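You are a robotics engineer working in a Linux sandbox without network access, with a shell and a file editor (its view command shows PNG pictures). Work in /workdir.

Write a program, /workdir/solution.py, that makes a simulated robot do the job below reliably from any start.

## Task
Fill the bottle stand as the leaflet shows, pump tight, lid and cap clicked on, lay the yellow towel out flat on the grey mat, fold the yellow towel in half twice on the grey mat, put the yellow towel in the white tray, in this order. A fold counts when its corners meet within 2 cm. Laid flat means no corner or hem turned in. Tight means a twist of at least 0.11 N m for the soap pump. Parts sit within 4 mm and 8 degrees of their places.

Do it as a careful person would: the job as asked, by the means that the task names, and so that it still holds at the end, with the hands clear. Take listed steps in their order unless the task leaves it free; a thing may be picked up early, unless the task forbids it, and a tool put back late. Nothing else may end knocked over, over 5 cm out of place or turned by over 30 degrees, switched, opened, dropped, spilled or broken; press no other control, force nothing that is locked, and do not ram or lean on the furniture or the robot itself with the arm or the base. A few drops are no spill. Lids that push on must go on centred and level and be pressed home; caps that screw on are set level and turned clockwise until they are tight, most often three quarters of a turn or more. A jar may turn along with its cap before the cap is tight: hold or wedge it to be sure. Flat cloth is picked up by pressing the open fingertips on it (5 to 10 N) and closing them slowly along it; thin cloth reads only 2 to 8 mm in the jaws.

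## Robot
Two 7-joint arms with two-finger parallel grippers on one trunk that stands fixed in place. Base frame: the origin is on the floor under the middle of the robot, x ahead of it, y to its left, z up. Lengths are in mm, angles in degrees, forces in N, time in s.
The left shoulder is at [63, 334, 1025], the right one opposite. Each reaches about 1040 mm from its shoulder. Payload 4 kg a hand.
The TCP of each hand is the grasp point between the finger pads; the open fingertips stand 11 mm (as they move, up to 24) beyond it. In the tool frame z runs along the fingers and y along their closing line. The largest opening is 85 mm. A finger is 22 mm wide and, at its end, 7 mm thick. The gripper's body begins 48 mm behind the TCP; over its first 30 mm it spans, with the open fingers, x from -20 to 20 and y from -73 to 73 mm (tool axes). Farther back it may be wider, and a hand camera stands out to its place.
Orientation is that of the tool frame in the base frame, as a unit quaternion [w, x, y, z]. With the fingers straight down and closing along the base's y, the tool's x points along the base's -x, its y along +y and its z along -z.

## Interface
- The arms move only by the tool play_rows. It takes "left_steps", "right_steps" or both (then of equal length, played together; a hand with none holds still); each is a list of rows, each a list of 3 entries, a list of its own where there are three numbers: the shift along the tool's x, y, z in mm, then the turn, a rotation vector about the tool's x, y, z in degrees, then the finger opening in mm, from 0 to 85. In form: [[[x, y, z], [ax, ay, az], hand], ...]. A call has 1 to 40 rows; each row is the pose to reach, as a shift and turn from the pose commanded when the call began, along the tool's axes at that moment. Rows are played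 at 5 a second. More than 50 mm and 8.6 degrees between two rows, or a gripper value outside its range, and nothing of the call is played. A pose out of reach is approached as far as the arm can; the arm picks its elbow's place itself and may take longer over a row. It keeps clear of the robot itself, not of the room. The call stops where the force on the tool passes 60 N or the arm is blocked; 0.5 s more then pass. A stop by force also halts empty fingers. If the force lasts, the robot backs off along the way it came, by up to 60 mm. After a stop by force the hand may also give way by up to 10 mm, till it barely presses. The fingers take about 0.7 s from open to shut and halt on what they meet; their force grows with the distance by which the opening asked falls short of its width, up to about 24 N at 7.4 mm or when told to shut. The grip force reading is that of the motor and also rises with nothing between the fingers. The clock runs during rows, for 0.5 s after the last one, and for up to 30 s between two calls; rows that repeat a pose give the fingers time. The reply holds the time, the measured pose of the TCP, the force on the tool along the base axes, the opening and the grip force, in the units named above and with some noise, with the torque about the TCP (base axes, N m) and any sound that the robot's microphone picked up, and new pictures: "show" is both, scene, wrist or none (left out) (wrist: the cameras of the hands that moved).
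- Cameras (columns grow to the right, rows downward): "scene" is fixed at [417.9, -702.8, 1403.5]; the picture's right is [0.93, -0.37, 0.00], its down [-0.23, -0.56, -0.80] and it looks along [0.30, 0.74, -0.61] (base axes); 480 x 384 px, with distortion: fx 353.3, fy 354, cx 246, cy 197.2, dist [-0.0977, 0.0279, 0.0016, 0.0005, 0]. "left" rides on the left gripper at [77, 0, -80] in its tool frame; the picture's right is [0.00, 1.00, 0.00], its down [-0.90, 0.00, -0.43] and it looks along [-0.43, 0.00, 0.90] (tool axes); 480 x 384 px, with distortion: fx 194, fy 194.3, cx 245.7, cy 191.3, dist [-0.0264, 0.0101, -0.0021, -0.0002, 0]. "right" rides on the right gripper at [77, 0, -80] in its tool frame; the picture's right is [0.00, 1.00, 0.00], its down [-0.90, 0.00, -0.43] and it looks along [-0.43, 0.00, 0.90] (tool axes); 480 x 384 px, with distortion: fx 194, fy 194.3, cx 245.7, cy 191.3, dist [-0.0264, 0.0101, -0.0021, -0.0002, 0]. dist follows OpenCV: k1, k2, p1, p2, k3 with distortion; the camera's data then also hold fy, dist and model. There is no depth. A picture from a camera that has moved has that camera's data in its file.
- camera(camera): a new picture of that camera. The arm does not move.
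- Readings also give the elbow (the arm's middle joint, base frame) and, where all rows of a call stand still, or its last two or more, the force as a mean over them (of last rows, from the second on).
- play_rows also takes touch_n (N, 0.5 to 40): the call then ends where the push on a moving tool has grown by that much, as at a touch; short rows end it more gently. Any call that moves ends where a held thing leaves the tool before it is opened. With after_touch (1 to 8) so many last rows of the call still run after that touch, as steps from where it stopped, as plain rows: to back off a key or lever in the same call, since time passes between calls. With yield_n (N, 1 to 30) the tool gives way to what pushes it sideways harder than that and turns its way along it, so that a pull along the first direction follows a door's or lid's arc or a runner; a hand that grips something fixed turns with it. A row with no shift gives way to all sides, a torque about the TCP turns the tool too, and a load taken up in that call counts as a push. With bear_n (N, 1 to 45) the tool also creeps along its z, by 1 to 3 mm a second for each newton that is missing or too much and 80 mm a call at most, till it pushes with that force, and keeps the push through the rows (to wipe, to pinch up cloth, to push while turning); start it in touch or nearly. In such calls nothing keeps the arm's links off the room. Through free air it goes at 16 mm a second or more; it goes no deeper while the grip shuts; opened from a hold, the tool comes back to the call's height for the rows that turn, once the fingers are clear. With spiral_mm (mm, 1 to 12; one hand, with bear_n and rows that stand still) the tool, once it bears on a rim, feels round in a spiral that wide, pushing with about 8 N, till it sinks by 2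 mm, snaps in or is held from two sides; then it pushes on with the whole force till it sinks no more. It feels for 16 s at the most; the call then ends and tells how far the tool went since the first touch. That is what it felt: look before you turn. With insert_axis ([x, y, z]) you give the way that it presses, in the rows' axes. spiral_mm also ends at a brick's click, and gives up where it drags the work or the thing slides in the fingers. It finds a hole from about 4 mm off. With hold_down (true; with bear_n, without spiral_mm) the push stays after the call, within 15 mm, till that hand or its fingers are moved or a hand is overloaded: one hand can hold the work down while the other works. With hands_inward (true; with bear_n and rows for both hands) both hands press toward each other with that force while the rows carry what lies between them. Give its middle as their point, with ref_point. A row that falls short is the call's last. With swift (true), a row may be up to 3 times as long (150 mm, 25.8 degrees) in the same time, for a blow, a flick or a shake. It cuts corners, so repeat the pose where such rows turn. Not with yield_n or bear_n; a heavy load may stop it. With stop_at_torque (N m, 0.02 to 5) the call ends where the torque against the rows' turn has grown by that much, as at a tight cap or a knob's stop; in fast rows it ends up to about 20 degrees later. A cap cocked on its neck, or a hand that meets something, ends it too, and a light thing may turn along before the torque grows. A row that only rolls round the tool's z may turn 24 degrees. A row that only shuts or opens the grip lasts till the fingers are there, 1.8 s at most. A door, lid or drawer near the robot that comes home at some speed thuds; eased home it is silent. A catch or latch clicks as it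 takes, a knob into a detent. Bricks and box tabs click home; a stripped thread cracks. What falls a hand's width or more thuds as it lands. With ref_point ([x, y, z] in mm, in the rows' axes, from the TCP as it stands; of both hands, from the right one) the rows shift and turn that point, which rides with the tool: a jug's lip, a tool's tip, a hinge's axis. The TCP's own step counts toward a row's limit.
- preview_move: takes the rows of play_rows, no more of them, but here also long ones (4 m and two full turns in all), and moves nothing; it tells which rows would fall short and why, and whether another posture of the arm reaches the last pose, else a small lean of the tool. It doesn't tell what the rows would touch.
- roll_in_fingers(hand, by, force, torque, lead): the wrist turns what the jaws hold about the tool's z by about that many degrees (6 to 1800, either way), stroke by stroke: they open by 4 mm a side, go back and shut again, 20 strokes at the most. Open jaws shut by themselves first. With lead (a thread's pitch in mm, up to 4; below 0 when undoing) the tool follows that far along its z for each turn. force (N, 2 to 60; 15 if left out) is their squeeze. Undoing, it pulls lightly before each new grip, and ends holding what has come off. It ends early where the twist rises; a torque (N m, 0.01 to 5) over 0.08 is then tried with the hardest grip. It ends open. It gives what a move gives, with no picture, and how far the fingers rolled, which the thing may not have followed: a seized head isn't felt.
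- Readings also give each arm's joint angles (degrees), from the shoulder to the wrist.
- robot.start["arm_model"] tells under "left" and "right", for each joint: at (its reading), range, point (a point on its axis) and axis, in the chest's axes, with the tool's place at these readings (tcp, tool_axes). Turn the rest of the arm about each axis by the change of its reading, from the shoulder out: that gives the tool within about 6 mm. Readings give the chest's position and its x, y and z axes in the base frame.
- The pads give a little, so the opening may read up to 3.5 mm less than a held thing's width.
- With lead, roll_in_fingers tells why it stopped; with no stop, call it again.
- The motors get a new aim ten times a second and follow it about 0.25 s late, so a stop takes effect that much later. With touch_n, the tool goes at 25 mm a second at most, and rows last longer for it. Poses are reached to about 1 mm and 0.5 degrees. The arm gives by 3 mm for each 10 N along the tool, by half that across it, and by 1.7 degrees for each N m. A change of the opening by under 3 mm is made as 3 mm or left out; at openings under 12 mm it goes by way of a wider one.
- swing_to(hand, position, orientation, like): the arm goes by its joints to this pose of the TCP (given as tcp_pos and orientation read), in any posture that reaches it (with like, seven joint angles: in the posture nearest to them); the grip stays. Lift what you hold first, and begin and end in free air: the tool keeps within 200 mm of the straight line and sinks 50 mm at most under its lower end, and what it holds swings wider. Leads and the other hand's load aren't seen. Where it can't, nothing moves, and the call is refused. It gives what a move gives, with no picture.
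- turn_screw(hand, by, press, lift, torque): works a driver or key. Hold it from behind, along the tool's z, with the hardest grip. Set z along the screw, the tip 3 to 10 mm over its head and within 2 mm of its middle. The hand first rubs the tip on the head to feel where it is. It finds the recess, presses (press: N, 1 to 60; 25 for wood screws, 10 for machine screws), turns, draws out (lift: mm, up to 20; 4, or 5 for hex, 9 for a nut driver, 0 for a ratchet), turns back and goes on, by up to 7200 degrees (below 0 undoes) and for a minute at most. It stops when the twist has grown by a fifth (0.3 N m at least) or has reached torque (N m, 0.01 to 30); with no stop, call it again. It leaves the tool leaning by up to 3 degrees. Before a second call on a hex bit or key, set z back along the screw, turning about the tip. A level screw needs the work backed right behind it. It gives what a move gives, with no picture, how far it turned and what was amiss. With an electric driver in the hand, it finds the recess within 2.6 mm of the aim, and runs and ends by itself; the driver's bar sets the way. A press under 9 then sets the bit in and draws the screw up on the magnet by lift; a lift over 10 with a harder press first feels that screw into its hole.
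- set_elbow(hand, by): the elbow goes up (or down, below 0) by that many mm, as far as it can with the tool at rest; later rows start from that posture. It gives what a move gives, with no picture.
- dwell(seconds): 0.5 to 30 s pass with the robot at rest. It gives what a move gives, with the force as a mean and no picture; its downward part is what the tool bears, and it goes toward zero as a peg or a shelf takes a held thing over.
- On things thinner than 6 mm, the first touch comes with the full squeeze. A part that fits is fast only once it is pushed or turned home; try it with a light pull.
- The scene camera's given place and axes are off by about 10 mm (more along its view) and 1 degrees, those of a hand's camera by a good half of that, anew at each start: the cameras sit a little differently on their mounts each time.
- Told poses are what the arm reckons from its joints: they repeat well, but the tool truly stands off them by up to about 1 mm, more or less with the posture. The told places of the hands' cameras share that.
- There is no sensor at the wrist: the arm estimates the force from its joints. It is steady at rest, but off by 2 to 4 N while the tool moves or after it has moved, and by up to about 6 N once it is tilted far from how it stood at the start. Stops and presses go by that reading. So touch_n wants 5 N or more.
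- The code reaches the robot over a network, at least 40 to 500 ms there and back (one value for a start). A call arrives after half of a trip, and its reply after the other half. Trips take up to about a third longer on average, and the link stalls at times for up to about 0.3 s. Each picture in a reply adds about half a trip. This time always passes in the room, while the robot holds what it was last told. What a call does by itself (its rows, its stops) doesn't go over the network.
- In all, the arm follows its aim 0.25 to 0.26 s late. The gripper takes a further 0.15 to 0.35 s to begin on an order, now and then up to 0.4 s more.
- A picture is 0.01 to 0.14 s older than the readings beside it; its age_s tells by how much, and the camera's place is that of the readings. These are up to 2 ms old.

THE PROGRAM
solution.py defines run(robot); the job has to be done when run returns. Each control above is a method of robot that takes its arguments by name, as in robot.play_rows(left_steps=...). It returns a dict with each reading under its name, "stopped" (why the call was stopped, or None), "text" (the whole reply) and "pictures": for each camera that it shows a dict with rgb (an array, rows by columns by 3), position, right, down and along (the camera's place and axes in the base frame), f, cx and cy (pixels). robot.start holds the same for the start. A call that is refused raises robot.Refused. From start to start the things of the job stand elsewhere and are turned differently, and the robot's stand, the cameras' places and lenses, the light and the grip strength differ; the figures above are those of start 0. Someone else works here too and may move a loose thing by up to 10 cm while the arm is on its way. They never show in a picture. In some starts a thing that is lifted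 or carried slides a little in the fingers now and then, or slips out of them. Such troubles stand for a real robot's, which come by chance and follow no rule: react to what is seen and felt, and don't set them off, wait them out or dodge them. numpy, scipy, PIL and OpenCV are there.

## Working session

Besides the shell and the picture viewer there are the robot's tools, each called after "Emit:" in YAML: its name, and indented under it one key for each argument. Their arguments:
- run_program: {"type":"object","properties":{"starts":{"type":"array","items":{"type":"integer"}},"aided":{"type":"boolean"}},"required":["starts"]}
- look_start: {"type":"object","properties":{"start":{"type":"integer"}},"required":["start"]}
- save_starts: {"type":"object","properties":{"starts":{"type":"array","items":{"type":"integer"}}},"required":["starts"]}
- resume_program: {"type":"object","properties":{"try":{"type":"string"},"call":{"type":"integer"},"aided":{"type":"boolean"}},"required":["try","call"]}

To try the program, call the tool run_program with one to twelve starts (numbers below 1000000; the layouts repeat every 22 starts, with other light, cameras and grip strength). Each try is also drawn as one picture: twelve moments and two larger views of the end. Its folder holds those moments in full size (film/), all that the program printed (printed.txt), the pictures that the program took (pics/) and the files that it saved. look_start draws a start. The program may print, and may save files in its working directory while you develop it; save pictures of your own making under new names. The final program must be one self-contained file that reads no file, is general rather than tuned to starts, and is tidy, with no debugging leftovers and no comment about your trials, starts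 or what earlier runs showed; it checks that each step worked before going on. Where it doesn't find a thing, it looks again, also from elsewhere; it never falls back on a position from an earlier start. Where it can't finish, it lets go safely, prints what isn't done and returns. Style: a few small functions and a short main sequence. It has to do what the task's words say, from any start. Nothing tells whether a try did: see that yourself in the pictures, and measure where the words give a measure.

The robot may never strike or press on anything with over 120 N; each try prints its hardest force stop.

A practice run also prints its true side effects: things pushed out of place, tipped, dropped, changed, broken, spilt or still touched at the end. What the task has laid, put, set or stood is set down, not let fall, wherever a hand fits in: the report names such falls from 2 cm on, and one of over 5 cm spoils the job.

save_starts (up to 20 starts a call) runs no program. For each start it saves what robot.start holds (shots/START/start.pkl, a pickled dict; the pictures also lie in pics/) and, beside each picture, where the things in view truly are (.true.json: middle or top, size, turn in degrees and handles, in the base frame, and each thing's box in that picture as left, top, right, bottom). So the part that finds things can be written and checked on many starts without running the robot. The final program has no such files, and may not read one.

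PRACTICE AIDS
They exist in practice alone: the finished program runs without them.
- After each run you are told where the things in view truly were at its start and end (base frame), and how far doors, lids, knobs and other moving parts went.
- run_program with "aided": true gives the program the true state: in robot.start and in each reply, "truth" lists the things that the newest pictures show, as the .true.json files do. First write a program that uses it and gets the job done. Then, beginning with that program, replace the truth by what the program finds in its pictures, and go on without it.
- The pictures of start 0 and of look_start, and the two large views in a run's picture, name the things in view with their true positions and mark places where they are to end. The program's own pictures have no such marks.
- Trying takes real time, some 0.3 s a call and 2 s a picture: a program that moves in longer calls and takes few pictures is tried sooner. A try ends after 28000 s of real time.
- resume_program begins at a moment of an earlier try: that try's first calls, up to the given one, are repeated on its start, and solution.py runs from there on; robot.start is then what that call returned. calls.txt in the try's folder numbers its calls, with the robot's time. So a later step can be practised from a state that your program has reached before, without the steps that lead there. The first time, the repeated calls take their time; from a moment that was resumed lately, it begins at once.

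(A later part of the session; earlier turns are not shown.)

```bash
cd /workdir; cat dev/m_towel.py
```

```text
# ---------------------------------------------------------------- the towel

HEM_EDGE, PLAIN_EDGE, SIDE = 292.0, 312.0, 302.0
PIXEL, MAP_REACH = 2.0, 640
YELLOW = colour((255, 300), (0.7, 9), (30, 999))
Corner = namedtuple("Corner", "p inward hem score")
Edge = namedtuple("Edge", "ends inward score")
Pinch = namedtuple("Pinch", "point axes opening sweep")
K = dict(drag_inset=36, twist=0, stretch=1, lag=1, d1=34, k1=6, side1=16, apex1=90, end1=16, open1=24, mode1='retreat', shear=8,
         d2=34, lean2=7, force=8, k2=-12, along2=60, apex2=100, end2=20, open2=28, mode2='retreat', s3=28, lift='spine', high=1, d3=38, always=0, lean3=0)


def reddish(rgb):
    return rgb[..., 0] > 135


def crossing(p, way, other, other_way):
    """Where two lines meet."""
    return p + way * np.linalg.lstsq(np.c_[way, -other_way], other - p, rcond=None)[0][0]


class Cloth:
    """The towel's outline as the views show it on a map, and the corners and edges on it."""

    def __init__(self, views, plane, tray):
        self.plane, grid = plane, plane.grid(MAP_REACH, PIXEL)
        yellow, bright = (np.fmin.reduce([view.votes(grid, test) for view in views]) for test in (YELLOW, reddish))
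        self.yellow, unseen = ndimage.binary_opening(yellow > 0), np.isnan(yellow)
        hems = (bright > 0) & (ndimage.distance_transform_edt(~self.yellow) < 8.5) & (abs(tray.local(grid)[..., :2]).max(-1) > 128)
        cloth = cv2.morphologyEx((self.yellow | hems).astype(np.uint8), cv2.MORPH_CLOSE, cv2.getStructuringElement(cv2.MORPH_ELLIPSE, (11, 11)))
        ring = max(cv2.findContours(cloth, cv2.RETR_EXTERNAL, cv2.CHAIN_APPROX_NONE)[0], key=cv2.contourArea, default=None)
        self.area = 0.0 if ring is None else cv2.contourArea(ring) * PIXEL ** 2
        self.whole, self.corners = False, []
        if self.area > 3000:
            columns, rows = ring[:, 0].T
            self.whole = ndimage.binary_dilation(unseen, iterations=2)[rows, columns].mean() < 0.02
            points = grid[np.r_[rows, rows[0]], np.r_[columns, columns[0]]]
            run = np.r_[0, np.cumsum(norm(np.diff(points, axis=0)))]
            self.ring = np.stack([np.interp(np.arange(0, run[-1], PIXEL), run, c) for c in points.T], -1)
            self.middle = grid[cv2.drawContours(np.zeros_like(cloth), [ring], 0, 1, -1) > 0].mean(0)
            self.corners = sorted(self.find_corners(), key=lambda corner: -corner.score)

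    def cells(self, points):
        return tuple(np.clip((self.plane.local(points)[..., :2] + MAP_REACH) / PIXEL, 0, len(self.yellow) - 1).round().astype(int).T)

    def find_corners(self):
        """Bends of the outline; the towel's own corners are square and sharp, with the white hem along one arm."""
        ring = self.ring
        back, ahead = (unit(np.roll(ring, shift, 0) - ring) for shift in (15, -15))
        bend = np.where(np.cross(ahead, back)[:, 2] > 0, (back * ahead).sum(1), -1)
        for k in np.nonzero((bend > -0.7) & (bend == ndimage.maximum_filter1d(bend, 25, mode="wrap")))[0]:
            arms = [ring[(k + side * np.arange(4, 26)) % len(ring)] for side in (1, -1)]
            ways = [unit(arm[11:].mean(0) - arm[:11].mean(0)) for arm in arms]
            p = crossing(arms[0].mean(0), ways[0], arms[1].mean(0), ways[1])
            white = [1 - min(self.yellow[self.cells(arm[6:] + depth * side * cross(UP, way))].mean() for depth in (5, 9, 12))
                     for arm, way, side in zip(arms, ways, (1, -1))]
            score = 1 - abs(angle_between(*ways) - 90) / 45 - norm(p - ring[k]) / 30 - 0.5 * (1 - abs(white[0] - white[1]))
            yield Corner(p if norm(p - ring[k]) < 12 else ring[k], unit(back[k] + ahead[k]), ways[np.argmax(white)], score)

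    def edges(self):
        """Straight stretches of the outline; the towel's own edges run along its stripes or square to them."""
        ring, smooth = self.ring, ndimage.gaussian_filter(self.yellow.astype(np.float32), 1.5)
        slope = (ndimage.sobel(smooth, 0) + 1j * ndimage.sobel(smooth, 1)) * np.exp(1j * np.radians(heading(self.plane.R[:, 0])))
        bends = [norm(ring[:, :2] - p).argmin() for p in cv2.approxPolyDP(ring[:, None, :2].astype(np.float32), 5, True)[:, 0]]
        edges = []
        for first, last in product(bends, repeat=2):
            piece = np.roll(ring, -first, 0)[:(last - first) % len(ring) + 1]
            inward = cross(UP, level(piece[-1] - piece[0]))
            if 150 < norm(piece[-1] - piece[0]) < 340 and abs((piece - piece[0]) @ inward).max() < 17:
                stripes = slope[self.cells(piece[8:-8] + np.arange(9, 26, 2)[:, None, None] * inward)] * np.exp(-1j * np.radians(heading(inward)))
                square = (abs(stripes) ** 2 * np.cos(4 * np.angle(stripes))).sum() / ((abs(stripes) ** 2).sum() + 10)
                corners = [next((corner for corner in self.corners if norm(corner.p - p) < 18), Corner(p, 0, 0, 0)) for p in piece[[0, -1]]]
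                ends = np.array([corner.p for corner in corners])
                edges.append(Edge(ends, inward, min(1, norm(ends[1] - ends[0]) / SIDE) + 0.6 * (square - 1) + 0.3 * sum(max(0, c.score) for c in corners)))
        return [edge for edge in edges if edge.score > 0.35 and not any(other.score > edge.score and other.inward @ edge.inward > 0.9 for other in edges)]

    def length(self, first, second):
        """The length that the towel's edge has between two of its corners."""
        way = unit(second.p - first.p)
        return HEM_EDGE if abs(first.hem @ way) + abs(second.hem @ way) > 1 else PLAIN_EDGE

    def bounds(self, quad):
        """The four corners of the outline, whose sides should run about as those of the given ones do."""
        quad, lines = quad + self.middle - quad.mean(0), []
        for k in range(4):
            side = frame((quad[k - 1] + quad[k]) / 2, heading(quad[k] - quad[k - 1]))
            along, across, _ = side.local(self.ring).T
            near = (abs(along) < 0.4 * norm(quad[k] - quad[k - 1])) & (abs(across) < 50)
            slope, offset = np.polyfit(along[near], across[near], 1) if near.sum() > 10 else (0, 0)
            lines.append((side.at(0, offset), side.R @ (1, slope, 0)))
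        return np.array([crossing(*lines[k], *lines[(k + 1) % 4]) for k in range(4)])

    def flat(self):
        """The four corners in turn if the towel lies out to its full size, else None."""
        corners = sorted(self.corners[:4], key=lambda corner: heading(corner.p - self.middle))
        if len(corners) < 4 or min(corner.score for corner in corners) < 0.2:
            return None
        short = [self.length(corners[k - 1], corners[k]) - norm(corners[k].p - corners[k - 1].p) for k in range(4)]
        skew = norm(corners[0].p - corners[2].p) - norm(corners[1].p - corners[3].p)
        log('FLAT', np.array(short), skew, self.area / HEM_EDGE / PLAIN_EDGE)
        if max(short) < 16 and abs(skew) < 45 and self.area > 0.95 * HEM_EDGE * PLAIN_EDGE:
            return np.array([corner.p for corner in corners])
        return None

    def still_there(self, view):
        """Whether a new view has cloth just inside the outline and none outside it."""
        inward = np.cross(UP, unit(np.roll(self.ring, -4, 0) - np.roll(self.ring, 4, 0)))
        points = np.r_[self.ring + 7 * inward, self.ring - 7 * inward]
        shown = view.shows(points)
        seen = view.colours(points[shown])
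        inside = np.arange(len(points))[shown] < len(self.ring)
        wrong = np.where(inside, ~(YELLOW(seen) | PAPER(seen) & reddish(seen)), YELLOW(seen))
        log('STILL', int(shown.sum()), wrong.sum() / max(60, len(wrong)))
        return wrong.sum() / max(60, len(wrong)) < 0.2


def tips_at(point, R, opening=0):
    """The place of the TCP that has the fingertips astride a point, their lowest edge at its height."""
    return point - tip_length(opening) * R[:, 2] + 9 * np.clip(8 * R[2, 0], -1, 1) * R[:, 0] + abs(R[2, 1]) * opening / 2 * UP


def pinch_at(hand, point, azimuth, opening=44, sweep=0 * UP, slant=0):
    """A pinch with the camera toward the azimuth that leans that way as little as the arm's reach allows."""
    for tilt in sorted(range(-40, 57, 4), key=abs):
        R = lean(heading(sweep), slant) @ aim(azimuth, tilt)
        if min(hand.ease(tips_at(point + rise * UP, R), R, 38) for rise in (0, 30)) > 0.2:
            break
    return Pinch(point, R, opening, sweep)


def pinch_across(hand, point, inward, side, opening=44, slant=0):
    """A pinch in which one finger pins the cloth at the point while the other, lower by the slant, sweeps its edge up against it."""
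    return pinch_at(hand, point - opening / 2 * inward, heading(inward) + side, opening, opening / 2 * inward, slant)


def held_way(hand, steps):
    """Poses of the tool that take pinched cloth through points, each with the camera's azimuth there."""
    way = []
    for point, azimuth in steps:
        R = hand.within_reach(point + 30 * UP, aim(azimuth))
        way.append((tips_at(point, R), R))
    return way


def arc(start, end, apex):
    """Points on the way of an edge that is folded over."""
    return [start + (end - start) * share + rise * apex * UP
            for share, rise in ((0.1, 0.5), (0.35, 1), (0.6, 1), (0.88, 0.5), (1, 0))]


def halved(quad):
    """The corners that bound a cloth once its first two are laid on the other two; those come first."""
    a, b, c, d = quad
    return np.array([d, c, (b + c) / 2, (a + d) / 2])


def descent(end, way, length, drag):
    """Points on the way of hanging cloth that is laid down backward and drawn taut."""
    return [end + (length * ahead + drag * rest) * way + (length * rise + 7) * UP
            for ahead, rest, rise in ((1, 1, 1.07), (0.7, 0.8, 0.87), (0.4, 0.55, 0.66), (0.16, 0.35, 0.38), (0.03, 0.25, 0.14), (0, 0, 0.03), (0, 0, 0))]


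class Laundry:
    """The towel and its tray. A plan is {hand: (pinch, way)}."""

    def __init__(self, rig, mat, things):
        self.rig, self.mat, self.top = rig, mat, mat.p[2]
        self.side = np.sign(mat.local(things[0].p)[1])
        self.spot = frame(mat.at(-15, -6 * self.side), heading(mat.R[:, 0]))
        self.where = mat.at(150, -260 * self.side)
        self.tray = Thing("white tray", [(block((-115, 115), (-115, 115), (21, 25)), WHITE)], sides=4)
        self.walls = Body([Solid(block((111, 115), (-115, 115), (0, 25)) @ turn(a * UP)) for a in range(0, 360, 90)])
        self.obstacles = [*things, self.walls, leaflet(mat.at(200, 205 * self.side), mat.R)]
        self.find_tray()

    def stow(self, *hands):
        for hand in hands:
            if norm(hand.p - hand.rest[0]) > 20:
                self.rig.fly(hand, *hand.rest, 85, self.top + 190)

    def views(self, target, above=330):
        hand = self.rig.nearest(target)
        self.stow(self.rig.other(hand))
        return [look(hand, target, hand.bearing(target) + side, 70, above, self.top + HEADROOM) for side in (-30, 30)]

    def see(self, height=3, above=330):
        """The towel, from where it was last, else from other places."""
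        places = [self.mat.at(0, 0), self.mat.at(100, -330 * self.side), self.mat.at(-100, -350 * self.side), self.mat.at(200, 0)]
        for place in places + places:
            self.cloth = Cloth(self.views(self.where, above), frame(self.mat.p + height * UP, heading(self.mat.R[:, 0])), self.tray)
            self.where, above = at_height(self.cloth.middle, self.top) if self.cloth.area > 3000 else place, 360
            if self.cloth.whole:
                self.note(self.cloth)
                return self.cloth
        raise Trouble("the towel is not to be seen")

    # Handling

    def rate(self, plan):
        """How well the arms can follow a plan: 1 is with ease, under 0 not at all."""
        poses = {hand: [(tips_at(at_height(pinch.point, self.top + 3), pinch.axes, pinch.opening), pinch.axes), *way] for hand, (pinch, way) in plan.items()}
        scores = [4 * hand.ease(p, R, 25) for hand in plan for p, R in poses[hand]]
        if min(scores) > 0:
            for hand, (pinch, _) in plan.items():
                points = np.concatenate([hand_points(p, R, pinch.opening) for p, R in poses[hand]])
                scores += [(body.gap(points) - 4) / 20 for body in self.obstacles]
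            for pair in zip(*poses.values()) if len(plan) > 1 else []:
                scores.append((cdist(*(hand.spine(*pose) for hand, pose in zip(plan, pair))).min() - 115) / 60)
                scores.append((cdist(*(hand_points(*pose, 44) for pose in pair)).min() - 30) / 60)
        tilt = max(angle_between(R[:, 2], -UP) for hand in plan for _, R in (poses[hand][0], poses[hand][-1]))
        return min(scores) if min(scores) <= 0 else min(0.4, *scores) * (1 - tilt / 100)

    def pinch(self, plan, force=8, height=3):
        """Presses the open fingers on the cloth, shuts them and lifts a little; tells what each hand holds."""
        rig = self.rig
        self.stow(*(hand for hand in rig.hands if hand not in plan or len(plan) > 1 and norm(hand.p - plan[rig.other(hand)][0].point) < 350))
        for hand, ((point, R, opening, _), _) in plan.items():
            rig.fly(hand, tips_at(point + 45 * UP, R, opening), R, opening, self.top + 170)
        self.cloth.still_there(photograph(hand))
        rig.follow({hand: [(tips_at(point + height * UP, R, opening), R, None)] for hand, ((point, R, opening, _), _) in plan.items()}, step=15)
        for hand, ((_, _, opening, sweep), _) in plan.items():
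            shut = [0, 0, 0, 0.22, 0.44, 0.66, 1, 1, 1, 1] if sweep.any() else [0, 0, 0, 1, 1]
            rig.play({hand: [(hand.p + swept * sweep, hand.R, opening * (1 - share)) for share, swept in zip(shut, [0] * K['lag'] + shut)]},
                     bear_n=force, insert_axis=(-UP @ hand.R).tolist())
        rig.play({hand: [(hand.p + lift * UP, hand.R, 0) for lift in (8, 16, 16)] for hand in plan})
        log('PINCH', {hand.name: float(hand.read("width")) for hand in plan}); self.phase('pinched')
        return np.array([hand.read("width") for hand in plan])

    def carry(self, ways):
        self.rig.follow({hand: [(p, R, 0) for p, R in way] for hand, way in ways.items()}, step=28)
        log('HELD', {hand.name: (float(hand.read("width")), hand.read("ft_force").tolist()) for hand in ways})
        if min(hand.read("width") for hand in ways) < 1.5:
            raise Trouble("the towel has slipped out of the fingers")

    def release(self, hands, opening, away=0 * UP, mode='retreat'):
        """Opens the fingers, low over the table, and draws them off the cloth."""
        drop = min(hand.p[2] for hand in hands) - self.top - 70
        if drop > 0:
            self.rig.play(self.rig.tracks({hand: [(hand.p - drop * UP, None, None)] for hand in hands}, 28.0, 7.0))
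        self.phase('carried')
        if mode == 'pinned':
            shares = [0, 0, 0.25, 0.5, 0.75, 1, 1, 1, 1, 1]
            self.rig.play({hand: [(hand.p + shift * opening / 2 * (away + abs(hand.R[2, 1]) * UP), hand.R, share * opening)
                                  for shift, share in zip(shares, shares[2:])] for hand in hands})
< truncated lines 247-258 >
...of an edge and lays it down so that it reaches out that way from the hands."""
        start, twist = frame(edge.ends.mean(0), heading(edge.inward)), wrap(heading(way) - heading(edge.inward))
        down = descent(self.spot.p - SIDE / 2 * way, way, SIDE - 30, 30)
        steps = [(start.p + (down[0] - start.p) * (0.25, 0.25, 0.4), 0.2), (start.p + (down[0] - start.p) * (0.6, 0.6, 0.8), 0.6),
                 *((p, 1) for p in down)]

        @lru_cache(None)
        def part(number, side):
            hand, aside, across = hands[number], start.local(edge.ends[number])[1], abs(side) == 90
            held, azimuth = np.array([K['d1'] if across else 26, aside - np.sign(aside) * (16 if across else 26), 0]), heading(edge.inward) + side
            pinch = pinch_across(hand, start.place(held), edge.inward, side) if across else pinch_at(hand, start.place(held), azimuth)
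            plan = {hand: (pinch, held_way(hand, [(p + turn(share * twist * UP) @ start.R @ held, azimuth + share * twist) for p, share in steps]))}
            return plan if self.rate(plan) > 0 else None

        for sides in sorted(product((90, -90, 45, -45, 135, -135, 0, 180), repeat=2), key=lambda sides: abs(np.abs(sides) - 90).sum() + 0.1 * (sides[1] - sides[0])):
            if part(0, sides[0]) and part(1, sides[1]) and self.rate({**part(0, sides[0]), **part(1, sides[1])}) > 0:
                return {**part(0, sides[0]), **part(1, sides[1])}
        return None

    def drag_plan(self, corner, hand, aside, deeper):
        """Draws the towel by a corner across the mat, lifting it clear first where it lies in the way."""
        end, way = self.spot.at(-122, 122 * self.side), self.spot.R @ unit([1, -self.side, 0])
        point, twist = corner.p + (K['drag_inset'] + deeper) * corner.inward, wrap(heading(way) - heading(corner.inward))
        azimuth = hand.bearing(point) + aside
        if (point - end) @ way > 250 and abs(twist) < 80:
            twist = twist if K['twist'] else 11
            steps = [(point + 30 * UP, 0), (point + (end - point) * 0.4 + 105 * UP, 0.6), (end + 8 * way + 45 * UP, 1), (end - 8 * way + 25 * UP, 1), (end + 9 * UP, 1)]
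        else:
            down, twist = descent(end, way, 390, 0), K.get('flip', 0)
            steps = [*((point + (down[0] - point) * (share, share, share ** 0.6), share / 2) for share in (0.15, 0.4, 0.7, 1)), *((p, 1) for p in down)]
        return {hand: (pinch_at(hand, point, azimuth, 48), held_way(hand, [(p, azimuth + share * twist) for p, share in steps]))}

    def choices(self, cloth):
        """Ways to open the towel out: their worth, the places that they take hold of, and how to plan them."""
        on_mat = abs(self.mat.local(cloth.middle)[:2]).max() < 230
        for edge, azimuth in product(cloth.edges() if on_mat else [], range(0, 360, 90)):
            way = self.spot.R @ toward(azimuth)
            twist, first = angle_between(way, edge.inward), cross(UP, unit(way + edge.inward))
            hands = sorted(self.rig.hands, key=lambda hand: -hand.shoulder @ first)
            if twist < 140:
                yield 1 + edge.score - twist / 600 + 0.1 * way @ self.spot.R[:, 0], edge.ends, partial(self.lay_plan, edge, way, hands)
        for corner, hand, aside, deeper in product(cloth.corners, self.rig.hands, (0, 45, -45, 90, -90), (0, 12, 24, 36)):
            toward_mat = 0 if on_mat else 0.4 * corner.inward @ self.spot.R @ unit([1, -self.side, 0])
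            yield (corner.score + toward_mat - abs(aside) / 600 - deeper / 150 - norm(corner.p - hand.shoulder) / 4000,
                   [corner.p], partial(self.drag_plan, corner, hand, aside, deeper))

    def lay(self, plan):
        """Lifts the pinched edge, draws it taut, lets it stop swinging and lays the towel down."""
        self.carry({hand: way[:3] for hand, (_, way) in plan.items()})
        first, second = plan
        apart, slack = level(first.p - second.p), np.clip(PLAIN_EDGE - 30 - norm(first.p - second.p), 0, 50) * K['stretch']
        stop = self.rig.play(self.rig.tracks({first: [(first.p + slack / 2 * apart, None, 0)] + [(None, None, 0)] * 4,
                                              second: [(second.p - slack / 2 * apart, None, 0)] + [(None, None, 0)] * 4}, 3.0, 7.0), touch_n=5)
        log('STRETCH', slack, bool(stop), [(hand.p - way[2][0]).round().tolist() for hand, (_, way) in plan.items()], [hand.read("ft_force").tolist() for hand in plan])
        self.carry({hand: [(p + ((hand.p - way[2][0]) @ apart) * apart, R) for p, R in way[3:]] for hand, (_, way) in plan.items()})

    def flatten(self):
        """Lays the towel out on the mat till all of it is seen to lie flat there; gives its corners."""
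        spurned, laid = [], False
        for _ in range(24):
            cloth = self.see()
            quad = cloth.flat()
            if quad is not None and abs(self.mat.local(quad)[:, :2]).max() < 192 and (laid or not K['always']):
                return quad
            for worth, places, make in sorted(self.choices(cloth), key=lambda choice: 0.5 * sum(
                    norm(p - q) < 25 for p, q in product(choice[1], spurned)) - choice[0]):
                plan = make()
                if plan and self.rate(plan) > 0:
                    break
            else:
                raise Trouble("no corner of the towel is within reach")
            log('PLAN', 'lay' if len(plan) > 1 else 'drag', worth, self.rate(plan), [p[:2].round().tolist() for p in places],
                [(h.name, round(heading(pinch.axes[:, 0])), bool(pinch.sweep.any()), way[-1][0].round().tolist()) for h, (pinch, way) in plan.items()])
            try:
                widths = self.pinch(plan)
                bad = [pinch.point for (pinch, _), width in zip(plan.values(), widths) if width < 2 or width > 7.4 and len(spurned) < 2]
                spurned = spurned + [min(places, key=lambda p: norm(p - point)) for point in bad] if bad else []
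                if not bad:
                    self.where, laid = self.spot.p, len(plan) > 1
                    self.lay(plan) if laid else self.carry({hand: way for hand, (_, way) in plan.items()})
            except Trouble as trouble:
                log('TROUBLE', trouble)
            self.release(plan, 44)
        raise Trouble("the towel does not lie flat")

    # Folding

    def fold_plans(self, hand, start, end, depth, spring, apex, tilt=0):
        """Ways for a hand to pinch across the edge at the start and to lay that edge down at the end."""
        way = level(end - start)
        for side in 90, -90:
            yield (pinch_across(hand, start + depth * way, way, side, 44, tilt),
                   held_way(hand, [(p, heading(way) + side) for p in arc(start + depth * way, end - spring * way, apex)]))

    def first_fold(self, quad, shear=0 * UP):
        """The best plan that lays the first two corners on the other two, and its worth."""
        a, b, c, d = quad
        inset, way = K['side1'] * level(b - a), level(c + d - a - b)
        plans = [dict(zip(self.rig.hands, pair)) for pair in product(*(
            list(self.fold_plans(hand, start + side * inset, end + side * inset + shear + K['end1'] * UP, K['d1'], K['d1'] - K['k1'], K['apex1']))
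            for hand, start, end, side in zip(self.rig.hands, (a, b), (d, c), (1, -1))))]
        return max(((self.rate(plan) * (1.2 + 0.2 * way @ self.spot.R[:, 0]), plan) for plan in plans), key=itemgetter(0))

    def second_fold(self, half):
        """The best plan that lays the first corner of the halved towel on the second, and its worth, the way to the tray counted."""
        a, b, c, d = half
        inset, onward = K['along2'] * level(c + d - a - b), self.best_lift(halved(half[[0, 3, 2, 1]]), self.tray)[0]
        plans = [{hand: part} for hand in self.rig.hands
                 for part in self.fold_plans(hand, a + inset, b + inset + K['end2'] * UP, K['d2'], K['d2'] - K['k2'], K['apex2'], K['lean2'])]
        return max(((self.rate(plan) + min(onward, 0.2) + 0.05 * level(b - a) @ level(self.mat.p - self.tray.p), plan)
                    for plan in plans), key=itemgetter(0))

    def fold(self, plan, least, opening, mode, height=3):
        pinch = next(iter(plan.values()))[0]
        log('PLAN fold', self.rate(plan), heading(pinch.sweep), [(h.name, round(heading(p.axes[:, 0])), round(angle_between(p.axes[:, 2], -UP)), round(angle_between(w[-1][1][:, 2], -UP))) for h, (p, w) in plan.items()])
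        if self.rate(plan) < -0.1:
            raise Trouble("the towel does not lie within reach")
        try:
            if self.pinch(plan, K['force'], height).min() < least:
                raise Trouble("the fingers missed a layer of the towel")
            self.carry({hand: way for hand, (_, way) in plan.items()})
        finally:
            self.release(plan, opening, level(pinch.sweep), mode)

    def fold_once(self, quad):
        """Folds the flat towel with both hands; gives the corners that should now bound it, the next to be moved first."""
        quad = max((np.roll(quad[::step], k, 0) for k, step in product(range(4), (1, -1))), key=lambda turned: self.first_fold(turned)[0])
        half = max((halved(quad), halved(quad)[[1, 0, 3, 2]]), key=lambda turned: self.second_fold(turned)[0])
        self.fold(self.first_fold(quad, K['shear'] * level(half[1] - half[0]))[1], 2, K['open1'], K['mode1'])
        self.where = half.mean(0)
        return half

    def fold_twice(self, half):
        """Folds the halved towel with one hand; gives the corners that should now bound it, the towel's own first."""
        self.fold(self.second_fold(half)[1], 6, K['open2'], K['mode2'], 6)
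        quarter = halved(half[[0, 3, 2, 1]])
        self.where = quarter.mean(0)
        return quarter

    def unfold(self, quad):
        """Takes the top layer at the side between the first two corners and lays it back over the opposite side."""
        edge, crease = quad[:2].mean(0), quad[2:].mean(0)
        way = level(crease - edge)
        for depth, force in ((30, 5), (42, 5), (55, 4), (36, 7)):
            start = edge + depth * way
            plan = max(({hand: (pinch_at(hand, start, heading(way) + side), held_way(hand, [(p, heading(way) + side) for p in arc(
                start, 2 * crease - start + 35 * way + 14 * UP, 110)]))} for hand, side in product(self.rig.hands, (0, 180, 90, -90))), key=self.rate)
            good = 2 < self.pinch(plan, force, 8).min() < K.get('most', 6)
            with suppress(Trouble):
                if good:
                    self.carry({hand: way for hand, (_, way) in plan.items()})
            self.release(plan, 44, way * good)
            if good:
                self.where = crease
                return np.array([2 * quad[3] - quad[0], quad[0], quad[1], 2 * quad[2] - quad[1]])
        raise Trouble("the top layer is not to be had")

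    def lifts(self, quarter, tray):
        """Plans that take the folded towel by its last crease and lay it in the tray."""
        along, inward = level(quarter[1] - quarter[0]), level(quarter[0] + quarter[1] - quarter[2] - quarter[3])
        if K['lift'] == 'corner':
            inward = unit(along - inward)
            point, length = quarter[0] + K['s3'] * inward, 212 - K['s3']
            pinches = [(hand, pinch_at(hand, point, azimuth, 85)) for hand, azimuth in product(self.rig.hands, (heading(inward), heading(-inward)))]
        elif K['lift'] == 'edge':
            inward = -inward
            point, length = quarter[0] + 50 * along + K['d3'] * inward, 150 - K['d3']
            pinches = [(hand, pinch_across(hand, point, inward, side, 54, 16)) for hand, side in product(self.rig.hands, (90, -90))]
        else:
            point, length = quarter[2:].mean(0) + K['d3'] * inward, 160 - K['d3']
            pinches = [(hand, pinch_across(hand, point, inward, side, K['d3'] + 18, K['lean3'])) for hand, side in product(self.rig.hands, (90, -90))]
        held = frame(quarter.mean(0), heading(inward)).local(point) * (1, 1, 0)
        for (hand, pinch), azimuth in product(pinches, range(0, 360, 90)):
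            way = tray.R @ toward(azimuth + 45 * (K['lift'] == 'corner'))
            twist, end = wrap(heading(way) - heading(inward)), frame(at_height(tray.p, self.top + 10), heading(way)).place(held)
            if K['high']:
                down = descent(end, way, length, K.get('drag3', 15))
                lifted, top = point + 0.6 * length * inward + (length + 50) * UP, at_height(down[0], self.top + length + 50)
                steps = [(point + 15 * inward + 60 * UP, 0), (lifted, 0), *((lifted + (top - lifted) * s, s) for s in (0.25, 0.5, 0.75, 1, 1, 1)), *((p, 1) for p in down)]
            else:
                lifted, entry = point - 20 * inward + 65 * UP, end + 190 * way + 62 * UP
                steps = [(lifted, 0), *((lifted + (entry - lifted) * s, s) for s in (0.33, 0.66, 1)), (end + 60 * way + 50 * UP, 1),
                         (end - 8 * way + 25 * UP, 1), (end + 7 * UP, 1), (end + 7 * UP, 1)]
            yield abs(twist), {hand: (pinch, held_way(hand, [(p, heading(pinch.axes[:, 0]) + share * twist) for p, share in steps]))}

    def best_lift(self, quarter, tray):
        return max(((self.rate(plan) - twist / 500, plan) for twist, plan in self.lifts(quarter, tray)), key=itemgetter(0))

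    def find_tray(self):
        for target in (self.mat.at(-80, -350 * self.side), self.mat.at(80, -420 * self.side), self.mat.at(-80, -520 * self.side)):
            views = self.views(target)
            if find(self.tray, views, frame(target, 0).grid(400, 6.0), [(R, self.top - MAT_THICKNESS) for R, _ in self.tray.rests(0)], [],
                    [10, 10, 0.01, 0.01, 0.01, 5], (10, 4, 2)) > 0.3:
                self.walls.p, self.walls.R = self.tray.p, self.tray.R
                return self.tray
        raise Trouble("the white tray is not to be seen")

    def put_away(self, quarter, tray):
        """Lays the folded towel in the tray; gives the corners that should now bound it."""
        worth, plan = self.best_lift(quarter, tray)
        (hand, (pinch, way)), = plan.items()
        twist = heading(way[-1][1][:, 0]) - heading(pinch.axes[:, 0])
        log('PLAN tray', worth, self.rate(plan), hand.name, round(heading(pinch.axes[:, 0])), round(angle_between(pinch.axes[:, 2], -UP)), round(wrap(twist)), way[-1][0].round().tolist())
        try:
            if self.pinch(plan, K.get('force3', 8), 3 if K['lift'] != 'spine' else 13).min() < K.get('least3', 5):
                raise Trouble("the fingers missed a layer of the towel")
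            self.carry({hand: way})
        finally:
            self.release(plan, pinch.opening, -turn(twist * UP) @ unit(pinch.sweep), K.get('mode3', 'up'))
        self.where = at_height(tray.p, self.top)
        return self.where + (quarter - quarter.mean(0)) @ turn(twist * UP).T

    def note(self, cloth):
        pass

    def phase(self, tag):
        pass
```

```bash
cd /workdir; sed -n 244,262p dev/m_towel.py; cat dev/xt.py dev/x12.py; cat tools/tw.py
```

```text
            shares = [0, 0, 0.25, 0.5, 0.75, 1, 1, 1, 1, 1]
            self.rig.play({hand: [(hand.p + shift * opening / 2 * (away + abs(hand.R[2, 1]) * UP), hand.R, share * opening)
                                  for shift, share in zip(shares, shares[2:])] for hand in hands})
        else:
            self.rig.play({hand: [(hand.p + abs(hand.R[2, 1]) * opening / 2 * UP, hand.R, opening)] * 5 for hand in hands})
        self.phase('opened')
        away = away * (mode == 'retreat')
        self.rig.follow({hand: [(p, hand.within_reach(p, hand.R), None) for p in (
            hand.p + 15 * away + 2 * UP, hand.p + 35 * away + 7 * UP, hand.p + 45 * away + 35 * UP, hand.p + 45 * away + 80 * UP)]
            for hand in hands})

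    # Laying out

    def lay_plan(self, edge, way, hands):
        """Lifts the towel by both ends of an edge and lays it down so that it reaches out that way from the hands."""
        start, twist = frame(edge.ends.mean(0), heading(edge.inward)), wrap(heading(way) - heading(edge.inward))
        down = descent(self.spot.p - SIDE / 2 * way, way, SIDE - 30, 30)
        steps = [(start.p + (down[0] - start.p) * (0.25, 0.25, 0.4), 0.2), (start.p + (down[0] - start.p) * (0.6, 0.6, 0.8), 0.6),
                 *((p, 1) for p in down)]

def run(robot):
    robot = Spy(robot); rig = robot.rig = Rig(robot)
    try: job(robot, rig)
    except TimeoutError: log('TIME')
    except Exception: log(traceback.format_exc())

def begin(robot, rig):
    for h in rig.hands: rig.swing(h, *h.rest)
    mat, views = find_mat(rig), []
    for hand in reversed(rig.hands):
        if norm(hand.shoulder - mat.p) < 900:
            views += calibrate(hand, mat); rig.fly(hand, *hand.rest, 85, mat.p[2] + 190)
            log('MAT', mat.p, heading(mat.R[:, 0]), hand.mount.round(2).tolist(), hand.gain.round(2).tolist())
    return mat, Bench(rig, mat, views)

def bottles(robot, rig, B):
    B.survey()
    for part in (B.jar, B.gargle, B.soap, B.pump): B.bring(part)
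    try: B.tighten()
    except Trouble as e: log('TROUBLE', e); B.let_go()
    for part in (B.lid, B.cap):
        B.bring(part); B.click(part)
    B.inspect(part)

def tc(robot): return np.array(robot.T['yellow towel']['own_corners'])

def towel_trials(robot, rig, W, choose, until):
    P = {}
    def note(cloth):
        c = tc(robot); log('SEEN', robot.n, robot.T['yellow towel']['lies_open'], f'{cloth.area / 292 / 312:.2f}', c[:, :2].astype(int).tolist(),
                           [(round(float(k.score), 2), int(norm(c[:, :2] - k.p[:2]).min())) for k in cloth.corners[:5]])
    def phase(tag):
        if K.get('phase') == 'fold': robot.camera(camera='scene'); P[tag] = tc(robot)
    def check():
        if rig.reply['time_s'] > until: raise TimeoutError
    W.phase = phase; W.note = lambda cloth: (note(cloth), K.get('phase') == 'flat' and check())
    rnd = np.random.RandomState(START); trial = 0
    spread = lambda c: int(norm(c[:, None, :2] - c[None, :, :2]).max())
    def local(origin, x, y):
        F = frame(at_height(origin, 744), heading(x)); s = np.sign(F.R[:, 1] @ y)
        return lambda p: (F.local(np.asarray(p)) * (1, s, 1)).round().astype(int)
    def dump(tag, L, order, states, **more):
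        log(tag, json.dumps(dict(n=robot.n, t=rig.reply['time_s'], **more, **{k: L(c[order]).tolist() for k, c in states.items()})))
    while True:
        trial += 1
        pick = choose(rnd, trial); K.update(pick); log('TRIAL', trial, rig.reply['time_s'], pick)
        try:
            K['phase'] = 'flat'; quad = W.flatten(); c0 = tc(robot); K['phase'] = 'fold'; P.clear()
            want = W.fold_once(quad)
            half = W.see(8).bounds(want); c1 = tc(robot)
            L = local(want[:2].mean(0), want[0] + want[1] - want[2] - want[3], want[1] - want[0])
            l0 = L(c0); fix = sorted(np.argsort(l0[:, 0])[2:], key=lambda k: l0[k, 1]); mov = sorted(np.argsort(l0[:, 0])[:2], key=lambda k: l0[k, 1])
            hem = {mov[0], mov[1]} in ({0, 1}, {2, 3})
            dump('F1', L, fix + mov, dict(before=c0, **P, after=c1), v=pick['v1'], hem=bool(hem), seen=L(half)[:, :2].tolist(), want=L(want)[:, :2].tolist(), ids=[int(k) for k in mov])
            if norm(c1[mov] - c1[fix]).max() > 45: continue
            for round2 in range(pick['twice']):
                check()
                for again in range(3):
                    two = choose(rnd, trial + round2 + again); K.update({k: v for k, v in two.items() if k[-1] == '2'}); P.clear(); K['phase'] = 'fold'
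                    try: want = W.fold_twice(half); break
                    except Trouble as e:
                        log('TROUBLE', e); half = W.see(8).bounds(half); c1 = tc(robot)
                else: break
                quarter = W.see(14, 280).bounds(want); c2 = tc(robot)
                L = local(want[0], want[0] + want[1] - want[2] - want[3], want[0] - want[1])
                k = int(L(c1[fix[1]])[0] > L(c1[fix[0]])[0]); order = [fix[k], mov[k], mov[1 - k], fix[1 - k]]
                dump('F2', L, order, dict(before=c1, **P, after=c2), v=two['v2'], spread=spread(c2), seen=L(quarter)[:, :2].tolist(), want=L(want)[:, :2].tolist())
                if spread(c2) > 50: raise Trouble('bad second fold')
                K['phase'] = 'move'
                for move, lift in enumerate(pick['moves'] if round2 == 0 else []):
                    check(); K.update(LIFTS[lift])
                    goal = W.tray if move % 2 == 0 else frame(W.mat.at(-20, 75 * W.side), heading(W.mat.R[:, 0]))
                    before = local(c2.mean(0), quarter[0] + quarter[1] - quarter[2] - quarter[3], quarter[0] - quarter[1])(c2[order])
                    try: want = W.put_away(quarter, goal)
                    except Trouble as e: log('TROUBLE', e); want = quarter
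                    quarter = W.see(14, 280).bounds(want); s0, c2 = spread(c2), tc(robot)
                    dump('F3', local(c2.mean(0), quarter[0] + quarter[1] - quarter[2] - quarter[3], quarter[0] - quarter[1]), order, dict(after=c2), v=lift, spread=[s0, spread(c2)], before=before.tolist(),
                         off=goal.local(np.array(robot.T['yellow towel']['centre']))[:2].round().tolist(), top=robot.T['yellow towel']['top_z'], size=norm(quarter - np.roll(quarter, 1, 0)).round().tolist())
                    if spread(c2) > 50: raise Trouble('bad move')
                if abs(W.mat.local(quarter.mean(0))[:2]).max() > 170: raise Trouble('off the mat')
                check(); K['most'] = 8.5; want = W.unfold(quarter); half = W.see(8).bounds(want); c1 = tc(robot)
                log('UNFOLD2', norm(c1[mov] - c1[fix]).round().tolist(), robot.T['yellow towel']['lies_open'])
                if norm(c1[mov] - c1[fix]).max() > 45 or norm(c1[fix[0]] - c1[fix[1]]) < 250: raise Trouble('not a half')
            check(); K['most'] = 6; K['phase'] = 'move'; W.unfold(half); log('UNFOLD1')
        except Trouble as e:
            log('TROUBLE', e)
            if 'flat' in str(e) or 'seen' in str(e) or 'corner' in str(e): break

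V1 = dict(A=dict(end1=16, open1=24, mode1='retreat'), B=dict(end1=16, open1=44, mode1='up'), C=dict(end1=3, open1=50, mode1='pinned'), D=dict(end1=26, open1=30, mode1='retreat'))
V2 = dict(A=dict(end2=20, open2=28, mode2='retreat', lean2=7, along2=70), B=dict(end2=28, open2=44, mode2='up', lean2=11, along2=50),
          C=dict(end2=8, open2=54, mode2='pinned', lean2=11, along2=50), D=dict(end2=26, open2=34, mode2='retreat', lean2=9, along2=45))
BASE = dict(lift='spine', high=1, d3=38, lean3=0, force3=8, least3=5, mode3='up', drag3=15)
LIFTS = {k: {**BASE, **v} for k, v in dict(hang={}, wipe=dict(drag3=50), drag=dict(high=0), deep=dict(d3=50, lean3=8, drag3=50), pin=dict(mode3='pinned', high=0, d3=30),
                                           edge=dict(lift='edge', d3=38, least3=6), corner=dict(lift='corner')).items()}
ONCE = (0, 8, 3, 18)
MOVES = {14: 'hang wipe deep edge', 16: 'wipe hang drag edge', 5: 'drag deep pin corner', 21: 'pin wipe hang edge', 2: 'deep hang wipe edge', 7: 'drag wipe edge hang'}
def choose(r, trial):
    k = (ONCE + tuple(MOVES)).index(START) + trial
    return {**V1['ABCD'[k % 4]], **V2['ABCD'[(k + k // 4) % 4]], 'v1': 'ABCD'[k % 4], 'v2': 'ABCD'[(k + k // 4) % 4], 'twice': 0 if START in ONCE else 3, 'moves': MOVES.get(START, '').split()}

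def job(robot, rig):
    mat, B = begin(robot, rig)
    if START in (28, 34): return bottles(robot, rig, B)
    towel_trials(robot, rig, Laundry(rig, mat, [B.stand]), choose, 560)
import sys, re, json
run = sys.argv[1]
for st in sys.argv[2:]:
    out = []
    for l in open(f'/workdir/runs/{run}_start{st}/log.txt'):
        w = l.split()
        if not w: continue
        if w[0] == 'TRIAL': out.append(f'\n T{w[1]}@{float(w[2]):.0f}')
        elif w[0] == 'SEEN': out.append(f'[{w[1]}:{w[2]}]')
        elif w[0] == 'PLAN' and w[1] in ('lay','drag','fold','tray'): out.append(w[1][0].upper())
        elif w[0] == 'PINCH': out.append('(' + ','.join(re.findall(r'[\d.]+', l)) + ')')
        elif w[0] == 'TROUBLE': out.append('!' + ' '.join(w[1:])[-18:] + '!')
        elif w[0][:6] == 'UNFOLD': out.append('U' + w[0][-1] + ''.join(w[1:3]).replace('.0',''))
        elif w[0] in ('F1', 'F2', 'F3'):
            d = json.loads(l[3:]); out.append(f"{w[0]}{d.get('v','')}={d.get('spread','')}".replace(' ', ''))
        elif w[0].startswith('Traceback'): out.append('CRASH')
    print('==', st, ' '.join(out).replace('] ',']').replace(' (','(').replace(' [','['))
```

```bash
cd /workdir; cat dev/m_motion.py dev/devlog.py
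```

```text
# ---------------------------------------------------------------- arms

UPPER_ARM, FOREARM, WRIST = 420.8, 314.4, 309.5


def tip_length(opening):
    """How far the fingertips stand beyond the TCP."""
    return np.sqrt(57.15 ** 2 - (opening / 2 - 5.5) ** 2) - 32.6


@lru_cache(None)
def finger_shape(opening):
    """Points on the outside of one finger and of its knuckle, in tool axes."""
    y, tip, shut = opening / 2, tip_length(opening), 1 - opening / 85
    finger = chain([(11, y, tip - 40), (11, y, tip), (11, y + 7, tip), (11, y + 13, tip - 40)], 5)
    knuckle = chain([(19, 0, -48), (19, 12, -48), (19, y + 2, tip - 44), (11, y + 13, tip - 37), (14, y + 33, tip - 48),
                     (14, 73 - 8 * shut, 24 * shut - 87), (20, 38, -95)], 4)
    return [np.concatenate([part * (x, 1, 1) for x in (-1, 0, 1)]) for part in (finger, knuckle)]


@lru_cache(None)
def hand_shape(opening):
    """Points on the outside of the gripper and its camera, in tool axes."""
    parts = [part * (1, side, 1) for part in finger_shape(opening) for side in (-1, 1)]
    for spans in (((-55, -30), (-18, 18), (-115, -78)), ((60, 97), (-20, 20), (-115, -80)), ((35, 80), (-45, 45), (-160, -130))):
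        parts.append(block(*(np.linspace(*span, 4) for span in spans)))
    return np.concatenate([*parts, drum((38, -78), (42, -120), (46, -170), (46, -220), step=30)])


@lru_cache(None)
def finger_solids(opening):
    return [Solid(part * (1, side, 1)) for part in finger_shape(opening) for side in (-1, 1)]


def hand_points(p, R, opening):
    return p + hand_shape(round(opening)) @ R.T


def insist(stop):
    """Makes trouble of a move that stopped."""
    if stop:
        raise (OutOfReach if stop == "out of reach" else Trouble)(f"a move stopped: {stop}")


class Hand:
    """One arm: where its tool is, what it reads and what it can reach."""

    def __init__(self, rig, name):
        self.rig, self.name = rig, name
        start = rig.reply
        model = start["arm_model"][name]
        self.shoulder = start["chest position"] + np.array(model["point"][1]) @ start["chest axes"]
        self.base_sign = np.sign(model["axis"][0][2])
        self.roll_sign = np.sign(np.dot(model["axis"][6], model["tool_axes"][2]))
        self.opening = min(85.0, self.read("width"))
        self.p, self.R = self.pose()
        picture = start["pictures"][name]
        self.camera = (picture["position"] - self.p) @ self.R
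        self.camera_axes = self.R.T @ np.array([picture[axis] for axis in ("right", "down", "along")]).T
        self.mount, self.gain = np.zeros(6), np.ones(3)
        outward = 15 * np.sign(self.shoulder[1])
        self.rest = self.shoulder + 400 * toward(outward) + 10 * UP, aim(outward, 10)

    def read(self, what):
        return np.array(self.rig.reply[f"{self.name}_{what}"], float)[()]

    def pose(self):
        return self.read("tcp_pos"), Rotation.from_quat(np.roll(self.read("orientation"), -1)).as_matrix()

    def bearing(self, point):
        return heading(point - self.shoulder)

    def posture(self, p, R):
        """Stretch, wrist bend, roll of the last joint, roll of forearm plus tool, and the elbow at its highest."""
        wrist = p - WRIST * R[:, 2]
        stretch = norm(wrist - self.shoulder)
        line = (wrist - self.shoulder) / stretch
        along = min(UPPER_ARM, (stretch ** 2 + UPPER_ARM ** 2 - FOREARM ** 2) / (2 * stretch))
        side = unit([-line[1], line[0], 0])
        elbow = self.shoulder + along * line + np.sqrt(UPPER_ARM ** 2 - along ** 2) * unit(UP - line[2] * line)
        fore = unit(wrist - elbow)
        hinge = cross(fore, R[:, 2])
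        hinge = hinge * np.sign(hinge @ side) + 0.15 * side
        carried = swing_between(fore, R[:, 2]) @ side
        last, whole = (np.degrees(np.arctan2(-v @ R[:, 0], -v @ R[:, 1])) for v in (hinge, carried))
        return stretch, angle_between(fore, R[:, 2]), last, whole, elbow

    def ease(self, p, R, least_bend=0.0):
        """Room to the nearest limit of the arm: 1 is comfortable, under 0 out of reach."""
        stretch, bend, last, whole, _ = self.posture(p, R)
        return min((731 - stretch) / 40, (stretch - 300) / 40, (114 - bend) / 15, 1 + (bend - least_bend) / 20,
                   (170 - max(abs(last), abs(whole))) / 30, 1.0)

    def twisted(self):
        joints = self.read("joint angles")
        return joints[5] < 5 or abs(joints[4]) > 110

    def within_reach(self, p, R):
        """The axes, leant away from the shoulder as far as a stretched arm needs."""
        for tilt in range(0, 60, 2):
            leant = lean(self.bearing(p), tilt) @ R
            if norm(p - WRIST * leant[:, 2] - self.shoulder) < 724:
                break
        return leant

    def spine(self, p, R):
        """Points along the middle of the arm."""
        return chain([self.shoulder, self.posture(p, R)[4], p - WRIST * R[:, 2], p - 150 * R[:, 2]], 8)

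    def line(self, start, end):
        """The straight way between two poses, rolling the way round that the last joint allows, and its turn."""
        (p0, R0), (p1, R1) = start[:2], end[:2]
        tip = turn_of(swing_between(R0[:, 2], R1[:, 2]))
        roll = turn_of((turn(tip) @ R0).T @ R1)[2]

        def at(share):
            return p0 + (p1 - p0) * share, turn(tip * share) @ R0 @ turn(roll * share * UP)

        if abs(roll) + norm(tip) > 20:
            rolls = [self.posture(*at(share))[3] for share in np.linspace(0, 1, 9)]
            roll -= 360 * np.round(np.unwrap(rolls, period=360)[-1] / 360)
        return at, np.hypot(roll, norm(tip))


class Rig:
    """The robot, with its newest readings and moves in the base frame."""

    def __init__(self, robot):
        self.robot, self.reply = robot, robot.start
        self.hands = self.left, self.right = Hand(self, "left"), Hand(self, "right")

    def other(self, hand):
        return self.right if hand is self.left else self.left

    def nearest(self, point):
        return min(self.hands, key=lambda hand: norm(hand.shoulder - point))

    def call(self, hand, control, **arguments):
        """Uses a control that moves one arm by itself."""
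        self.reply = getattr(self.robot, control)(hand=hand.name, **arguments)
        hand.p, hand.R = hand.pose()

    def play(self, tracks, **options):
        """Plays {hand: [(place, axes, opening), ...]}; tells why it stopped, or None."""
        for first in range(0, len(next(iter(tracks.values()))), 40):
            rows = {h.name + "_steps": [[((p - h.p) @ h.R).tolist(), turn_of(h.R.T @ R).tolist(), float(g)]
                                        for p, R, g in track[first:first + 40]] for h, track in tracks.items()}
            self.reply = self.robot.play_rows(**rows, **options)
            stop = self.reply["stopped"] or ("out of reach" if "short by" in self.reply["text"] else None)
            for hand, track in tracks.items():
                hand.p, hand.R, hand.opening = *hand.pose(), track[first:first + 40][-1][2]
            if stop:
                return stop
        return None

    def tracks(self, ways, step, swing):
        """Rows through {hand: [(place, axes, opening), ...]}; None keeps a value."""
        tracks = {hand: [(hand.p, hand.R, hand.opening)] for hand in ways}
        for goals in zip(*ways.values()):
            legs, count = {}, 1
            for hand, goal in zip(ways, goals):
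                last = tracks[hand][-1]
                goal = [old if new is None else new for new, old in zip(goal, last)]
                at, turned = hand.line(last, goal)
                legs[hand] = at, goal[2]
                count = max(count, int(np.ceil(max(norm(goal[0] - last[0]) / step, turned / swing))))
            for hand, (at, opening) in legs.items():
                tracks[hand] += [(*at(k / count), opening) for k in range(1, count + 1)]
        return {hand: track[1:] for hand, track in tracks.items()}

    def follow(self, ways, step=40.0, swing=7.0, **options):
        """Moves through way points; any stop is trouble."""
        insist(self.play(self.tracks(ways, step, swing), **options))

    def go(self, hand, p=None, R=None, opening=None, **options):
        self.follow({hand: [(p, R, opening)]}, **options)

    def travel(self, goals, height):
        """Takes {hand: (place, axes, opening)} there through free air at a safe height, and lets the arms settle."""
        ways = {}
        for hand, (p, R, opening) in goals.items():
            rise, over = at_height(hand.p, max(hand.p[2], height)), at_height(p, max(p[2], height))
            ways[hand] = [(rise, hand.R, None), (over, R, opening), (p, R, None), (p, R, None)]
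        tracks = {hand: [(p, hand.within_reach(p, R), g) for p, R, g in track[:-2]] + track[-2:]
                  for hand, track in self.tracks(ways, 75.0, 15.0).items()}
        insist(self.play(tracks, swift=True))

    def fly(self, hand, p, R, opening, height):
        """Takes an empty hand to a pose through free air; by its joints where the straight way would twist the arm."""
        at = hand.line((at_height(hand.p, max(hand.p[2], height)), hand.R), (at_height(p, max(p[2], height)), R))[0]
        if not hand.twisted() and all(hand.ease(q, hand.within_reach(q, axes), 30) > 0 for q, axes in map(at, np.linspace(0.1, 0.9, 9))):
            with suppress(OutOfReach):
                return self.travel({hand: (p, R, opening)}, height)
        rise, over = (at_height(q, max(q[2], height + 60)) for q in (hand.p, p))
        with suppress(OutOfReach):
            self.go(hand, rise, hand.within_reach(rise, hand.R), opening)
        self.swing(hand, over, hand.within_reach(over, R))
        self.travel({hand: (p, R, opening)}, p[2])

    def feel(self, hand, p, force=6.0):
        """Goes toward a place till the tool touches something; tells how far short it stopped."""
        stop = self.play(self.tracks({hand: [(p, None, None)]}, 5.0, 7.0), touch_n=force)
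        if stop and "as much as was asked" not in stop:
            insist(stop)
        return norm(hand.p - p)

    def press(self, hand, force, rows=4, **options):
        """Bears straight down; tells the reply's text."""
        self.play({hand: [(hand.p, hand.R, hand.opening)] * rows}, bear_n=force, insert_axis=(-UP @ hand.R).tolist(), **options)
        return self.reply["text"]

    def swing(self, hand, p, R):
        """Goes to a pose by the joints, ending with the elbow up."""
        _, bend, last, _, elbow = hand.posture(p, R)
        upper, wrist = elbow - hand.shoulder, p - WRIST * R[:, 2]
        like = [hand.base_sign * heading(upper), angle_between(upper, UP), 0, angle_between(upper, wrist - elbow),
                0, bend, hand.roll_sign * last]
        self.call(hand, "swing_to", position=np.asarray(p, float).tolist(), like=np.array(like).tolist(),
                  orientation=np.roll(Rotation.from_matrix(R).as_quat(), 1).tolist())


# ---- development aids
import os, time, pickle, json, re, traceback
START = int(re.search(r'start(\d+)', os.getcwd()).group(1)) if re.search(r'start(\d+)', os.getcwd()) else -1
_LOG = open('log.txt', 'a') if START >= 0 else None
np.set_printoptions(precision=1, suppress=True, linewidth=200)
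def log(*a):
    print(*[round(float(x), 2) if isinstance(x, (float, np.floating)) else x for x in a], file=_LOG, flush=True)
class Spy:
    def __init__(s, robot):
        s._r = robot; s.start = robot.start; s.Refused = robot.Refused; s.n = 0; s.t0 = time.time(); s.last = robot.start; s.truth = robot.start.get('truth'); s.T = {}; s.rig = None
        s.note(s.truth)
    def note(s, truth):
        for t in truth or []: s.T.setdefault(t['name'], {}).update(t)
    def __getattr__(s, name):
        def call(**kw):
            try:
                r = getattr(s._r, name)(**kw)
            except s.Refused as e:
                log('REFUSED', name, e); raise
            s.n += 1
            if 'time_s' in r: s.last = r
            if r.get('truth') is not None: s.truth = r['truth']; s.note(s.truth)
            hs = [h for h in ('left', 'right') if h + '_steps' in kw or kw.get('hand') == h]
            o = {k: (v if not isinstance(v, list) else np.round(v, 2).tolist()) for k, v in kw.items() if not k.endswith('_steps')}
            msg = f"#{s.n} t={r.get('time_s')} rt={time.time()-s.t0:.0f} {name} {o}"
            if 'time_s' in r:
                for h in hs:
                    msg += f" | {h[0]} n={len(kw.get(h+'_steps',[]))} p={r[h+'_tcp_pos']} w={r[h+'_width']} gf={r[h+'_grip_force']} F={r[h+'_ft_force']} Tz={r[h+'_torque'][2]} q={np.round(r[h+'_joint angles']).astype(int).tolist()}"
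            extra = [l for l in r['text'].split('\n') if not re.match(r'(left_|right_|chest|time_s|taken|left joints allow|right joints allow)', l)]
            log(msg, *(['>>', *extra] if extra else []))
            for cam, pic in r['pictures'].items():
                os.makedirs('v', exist_ok=True)
                h = getattr(s.rig, cam, None)
                pickle.dump({'cam': cam, 'pic': pic, 'state': {k: v for k, v in s.last.items() if k not in ('pictures', 'arm_model', 'truth')}, 'truth': r.get('truth'),
                             'mount': h and h.mount, 'gain': h and h.gain}, open(f'v/{s.n:03d}_{cam}.pkl', 'wb'))
            return r
        return call
    def thing(s, name, key='centre'):
        return next((t for t in s.truth if t['name'] == name and key in t), None)
def report(robot, bench, tag, things=None):
    for t in things or bench.things:
        k = robot.T.get(t.name)
        if k is None or t.p is None: log('TRUTH', tag, t.name, 'missing', t.p, k); continue
        q = t.local(t.points()); c = t.place((q.min(0) + q.max(0)) / 2)
        log('TRUTH', tag, t.name, 'err', c - k['centre'], 'yaw', wrap(heading(t.R[:, 0]) - k['yaw'] - 90), 'true', k['centre'], k['yaw'], k['tilt'])
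```

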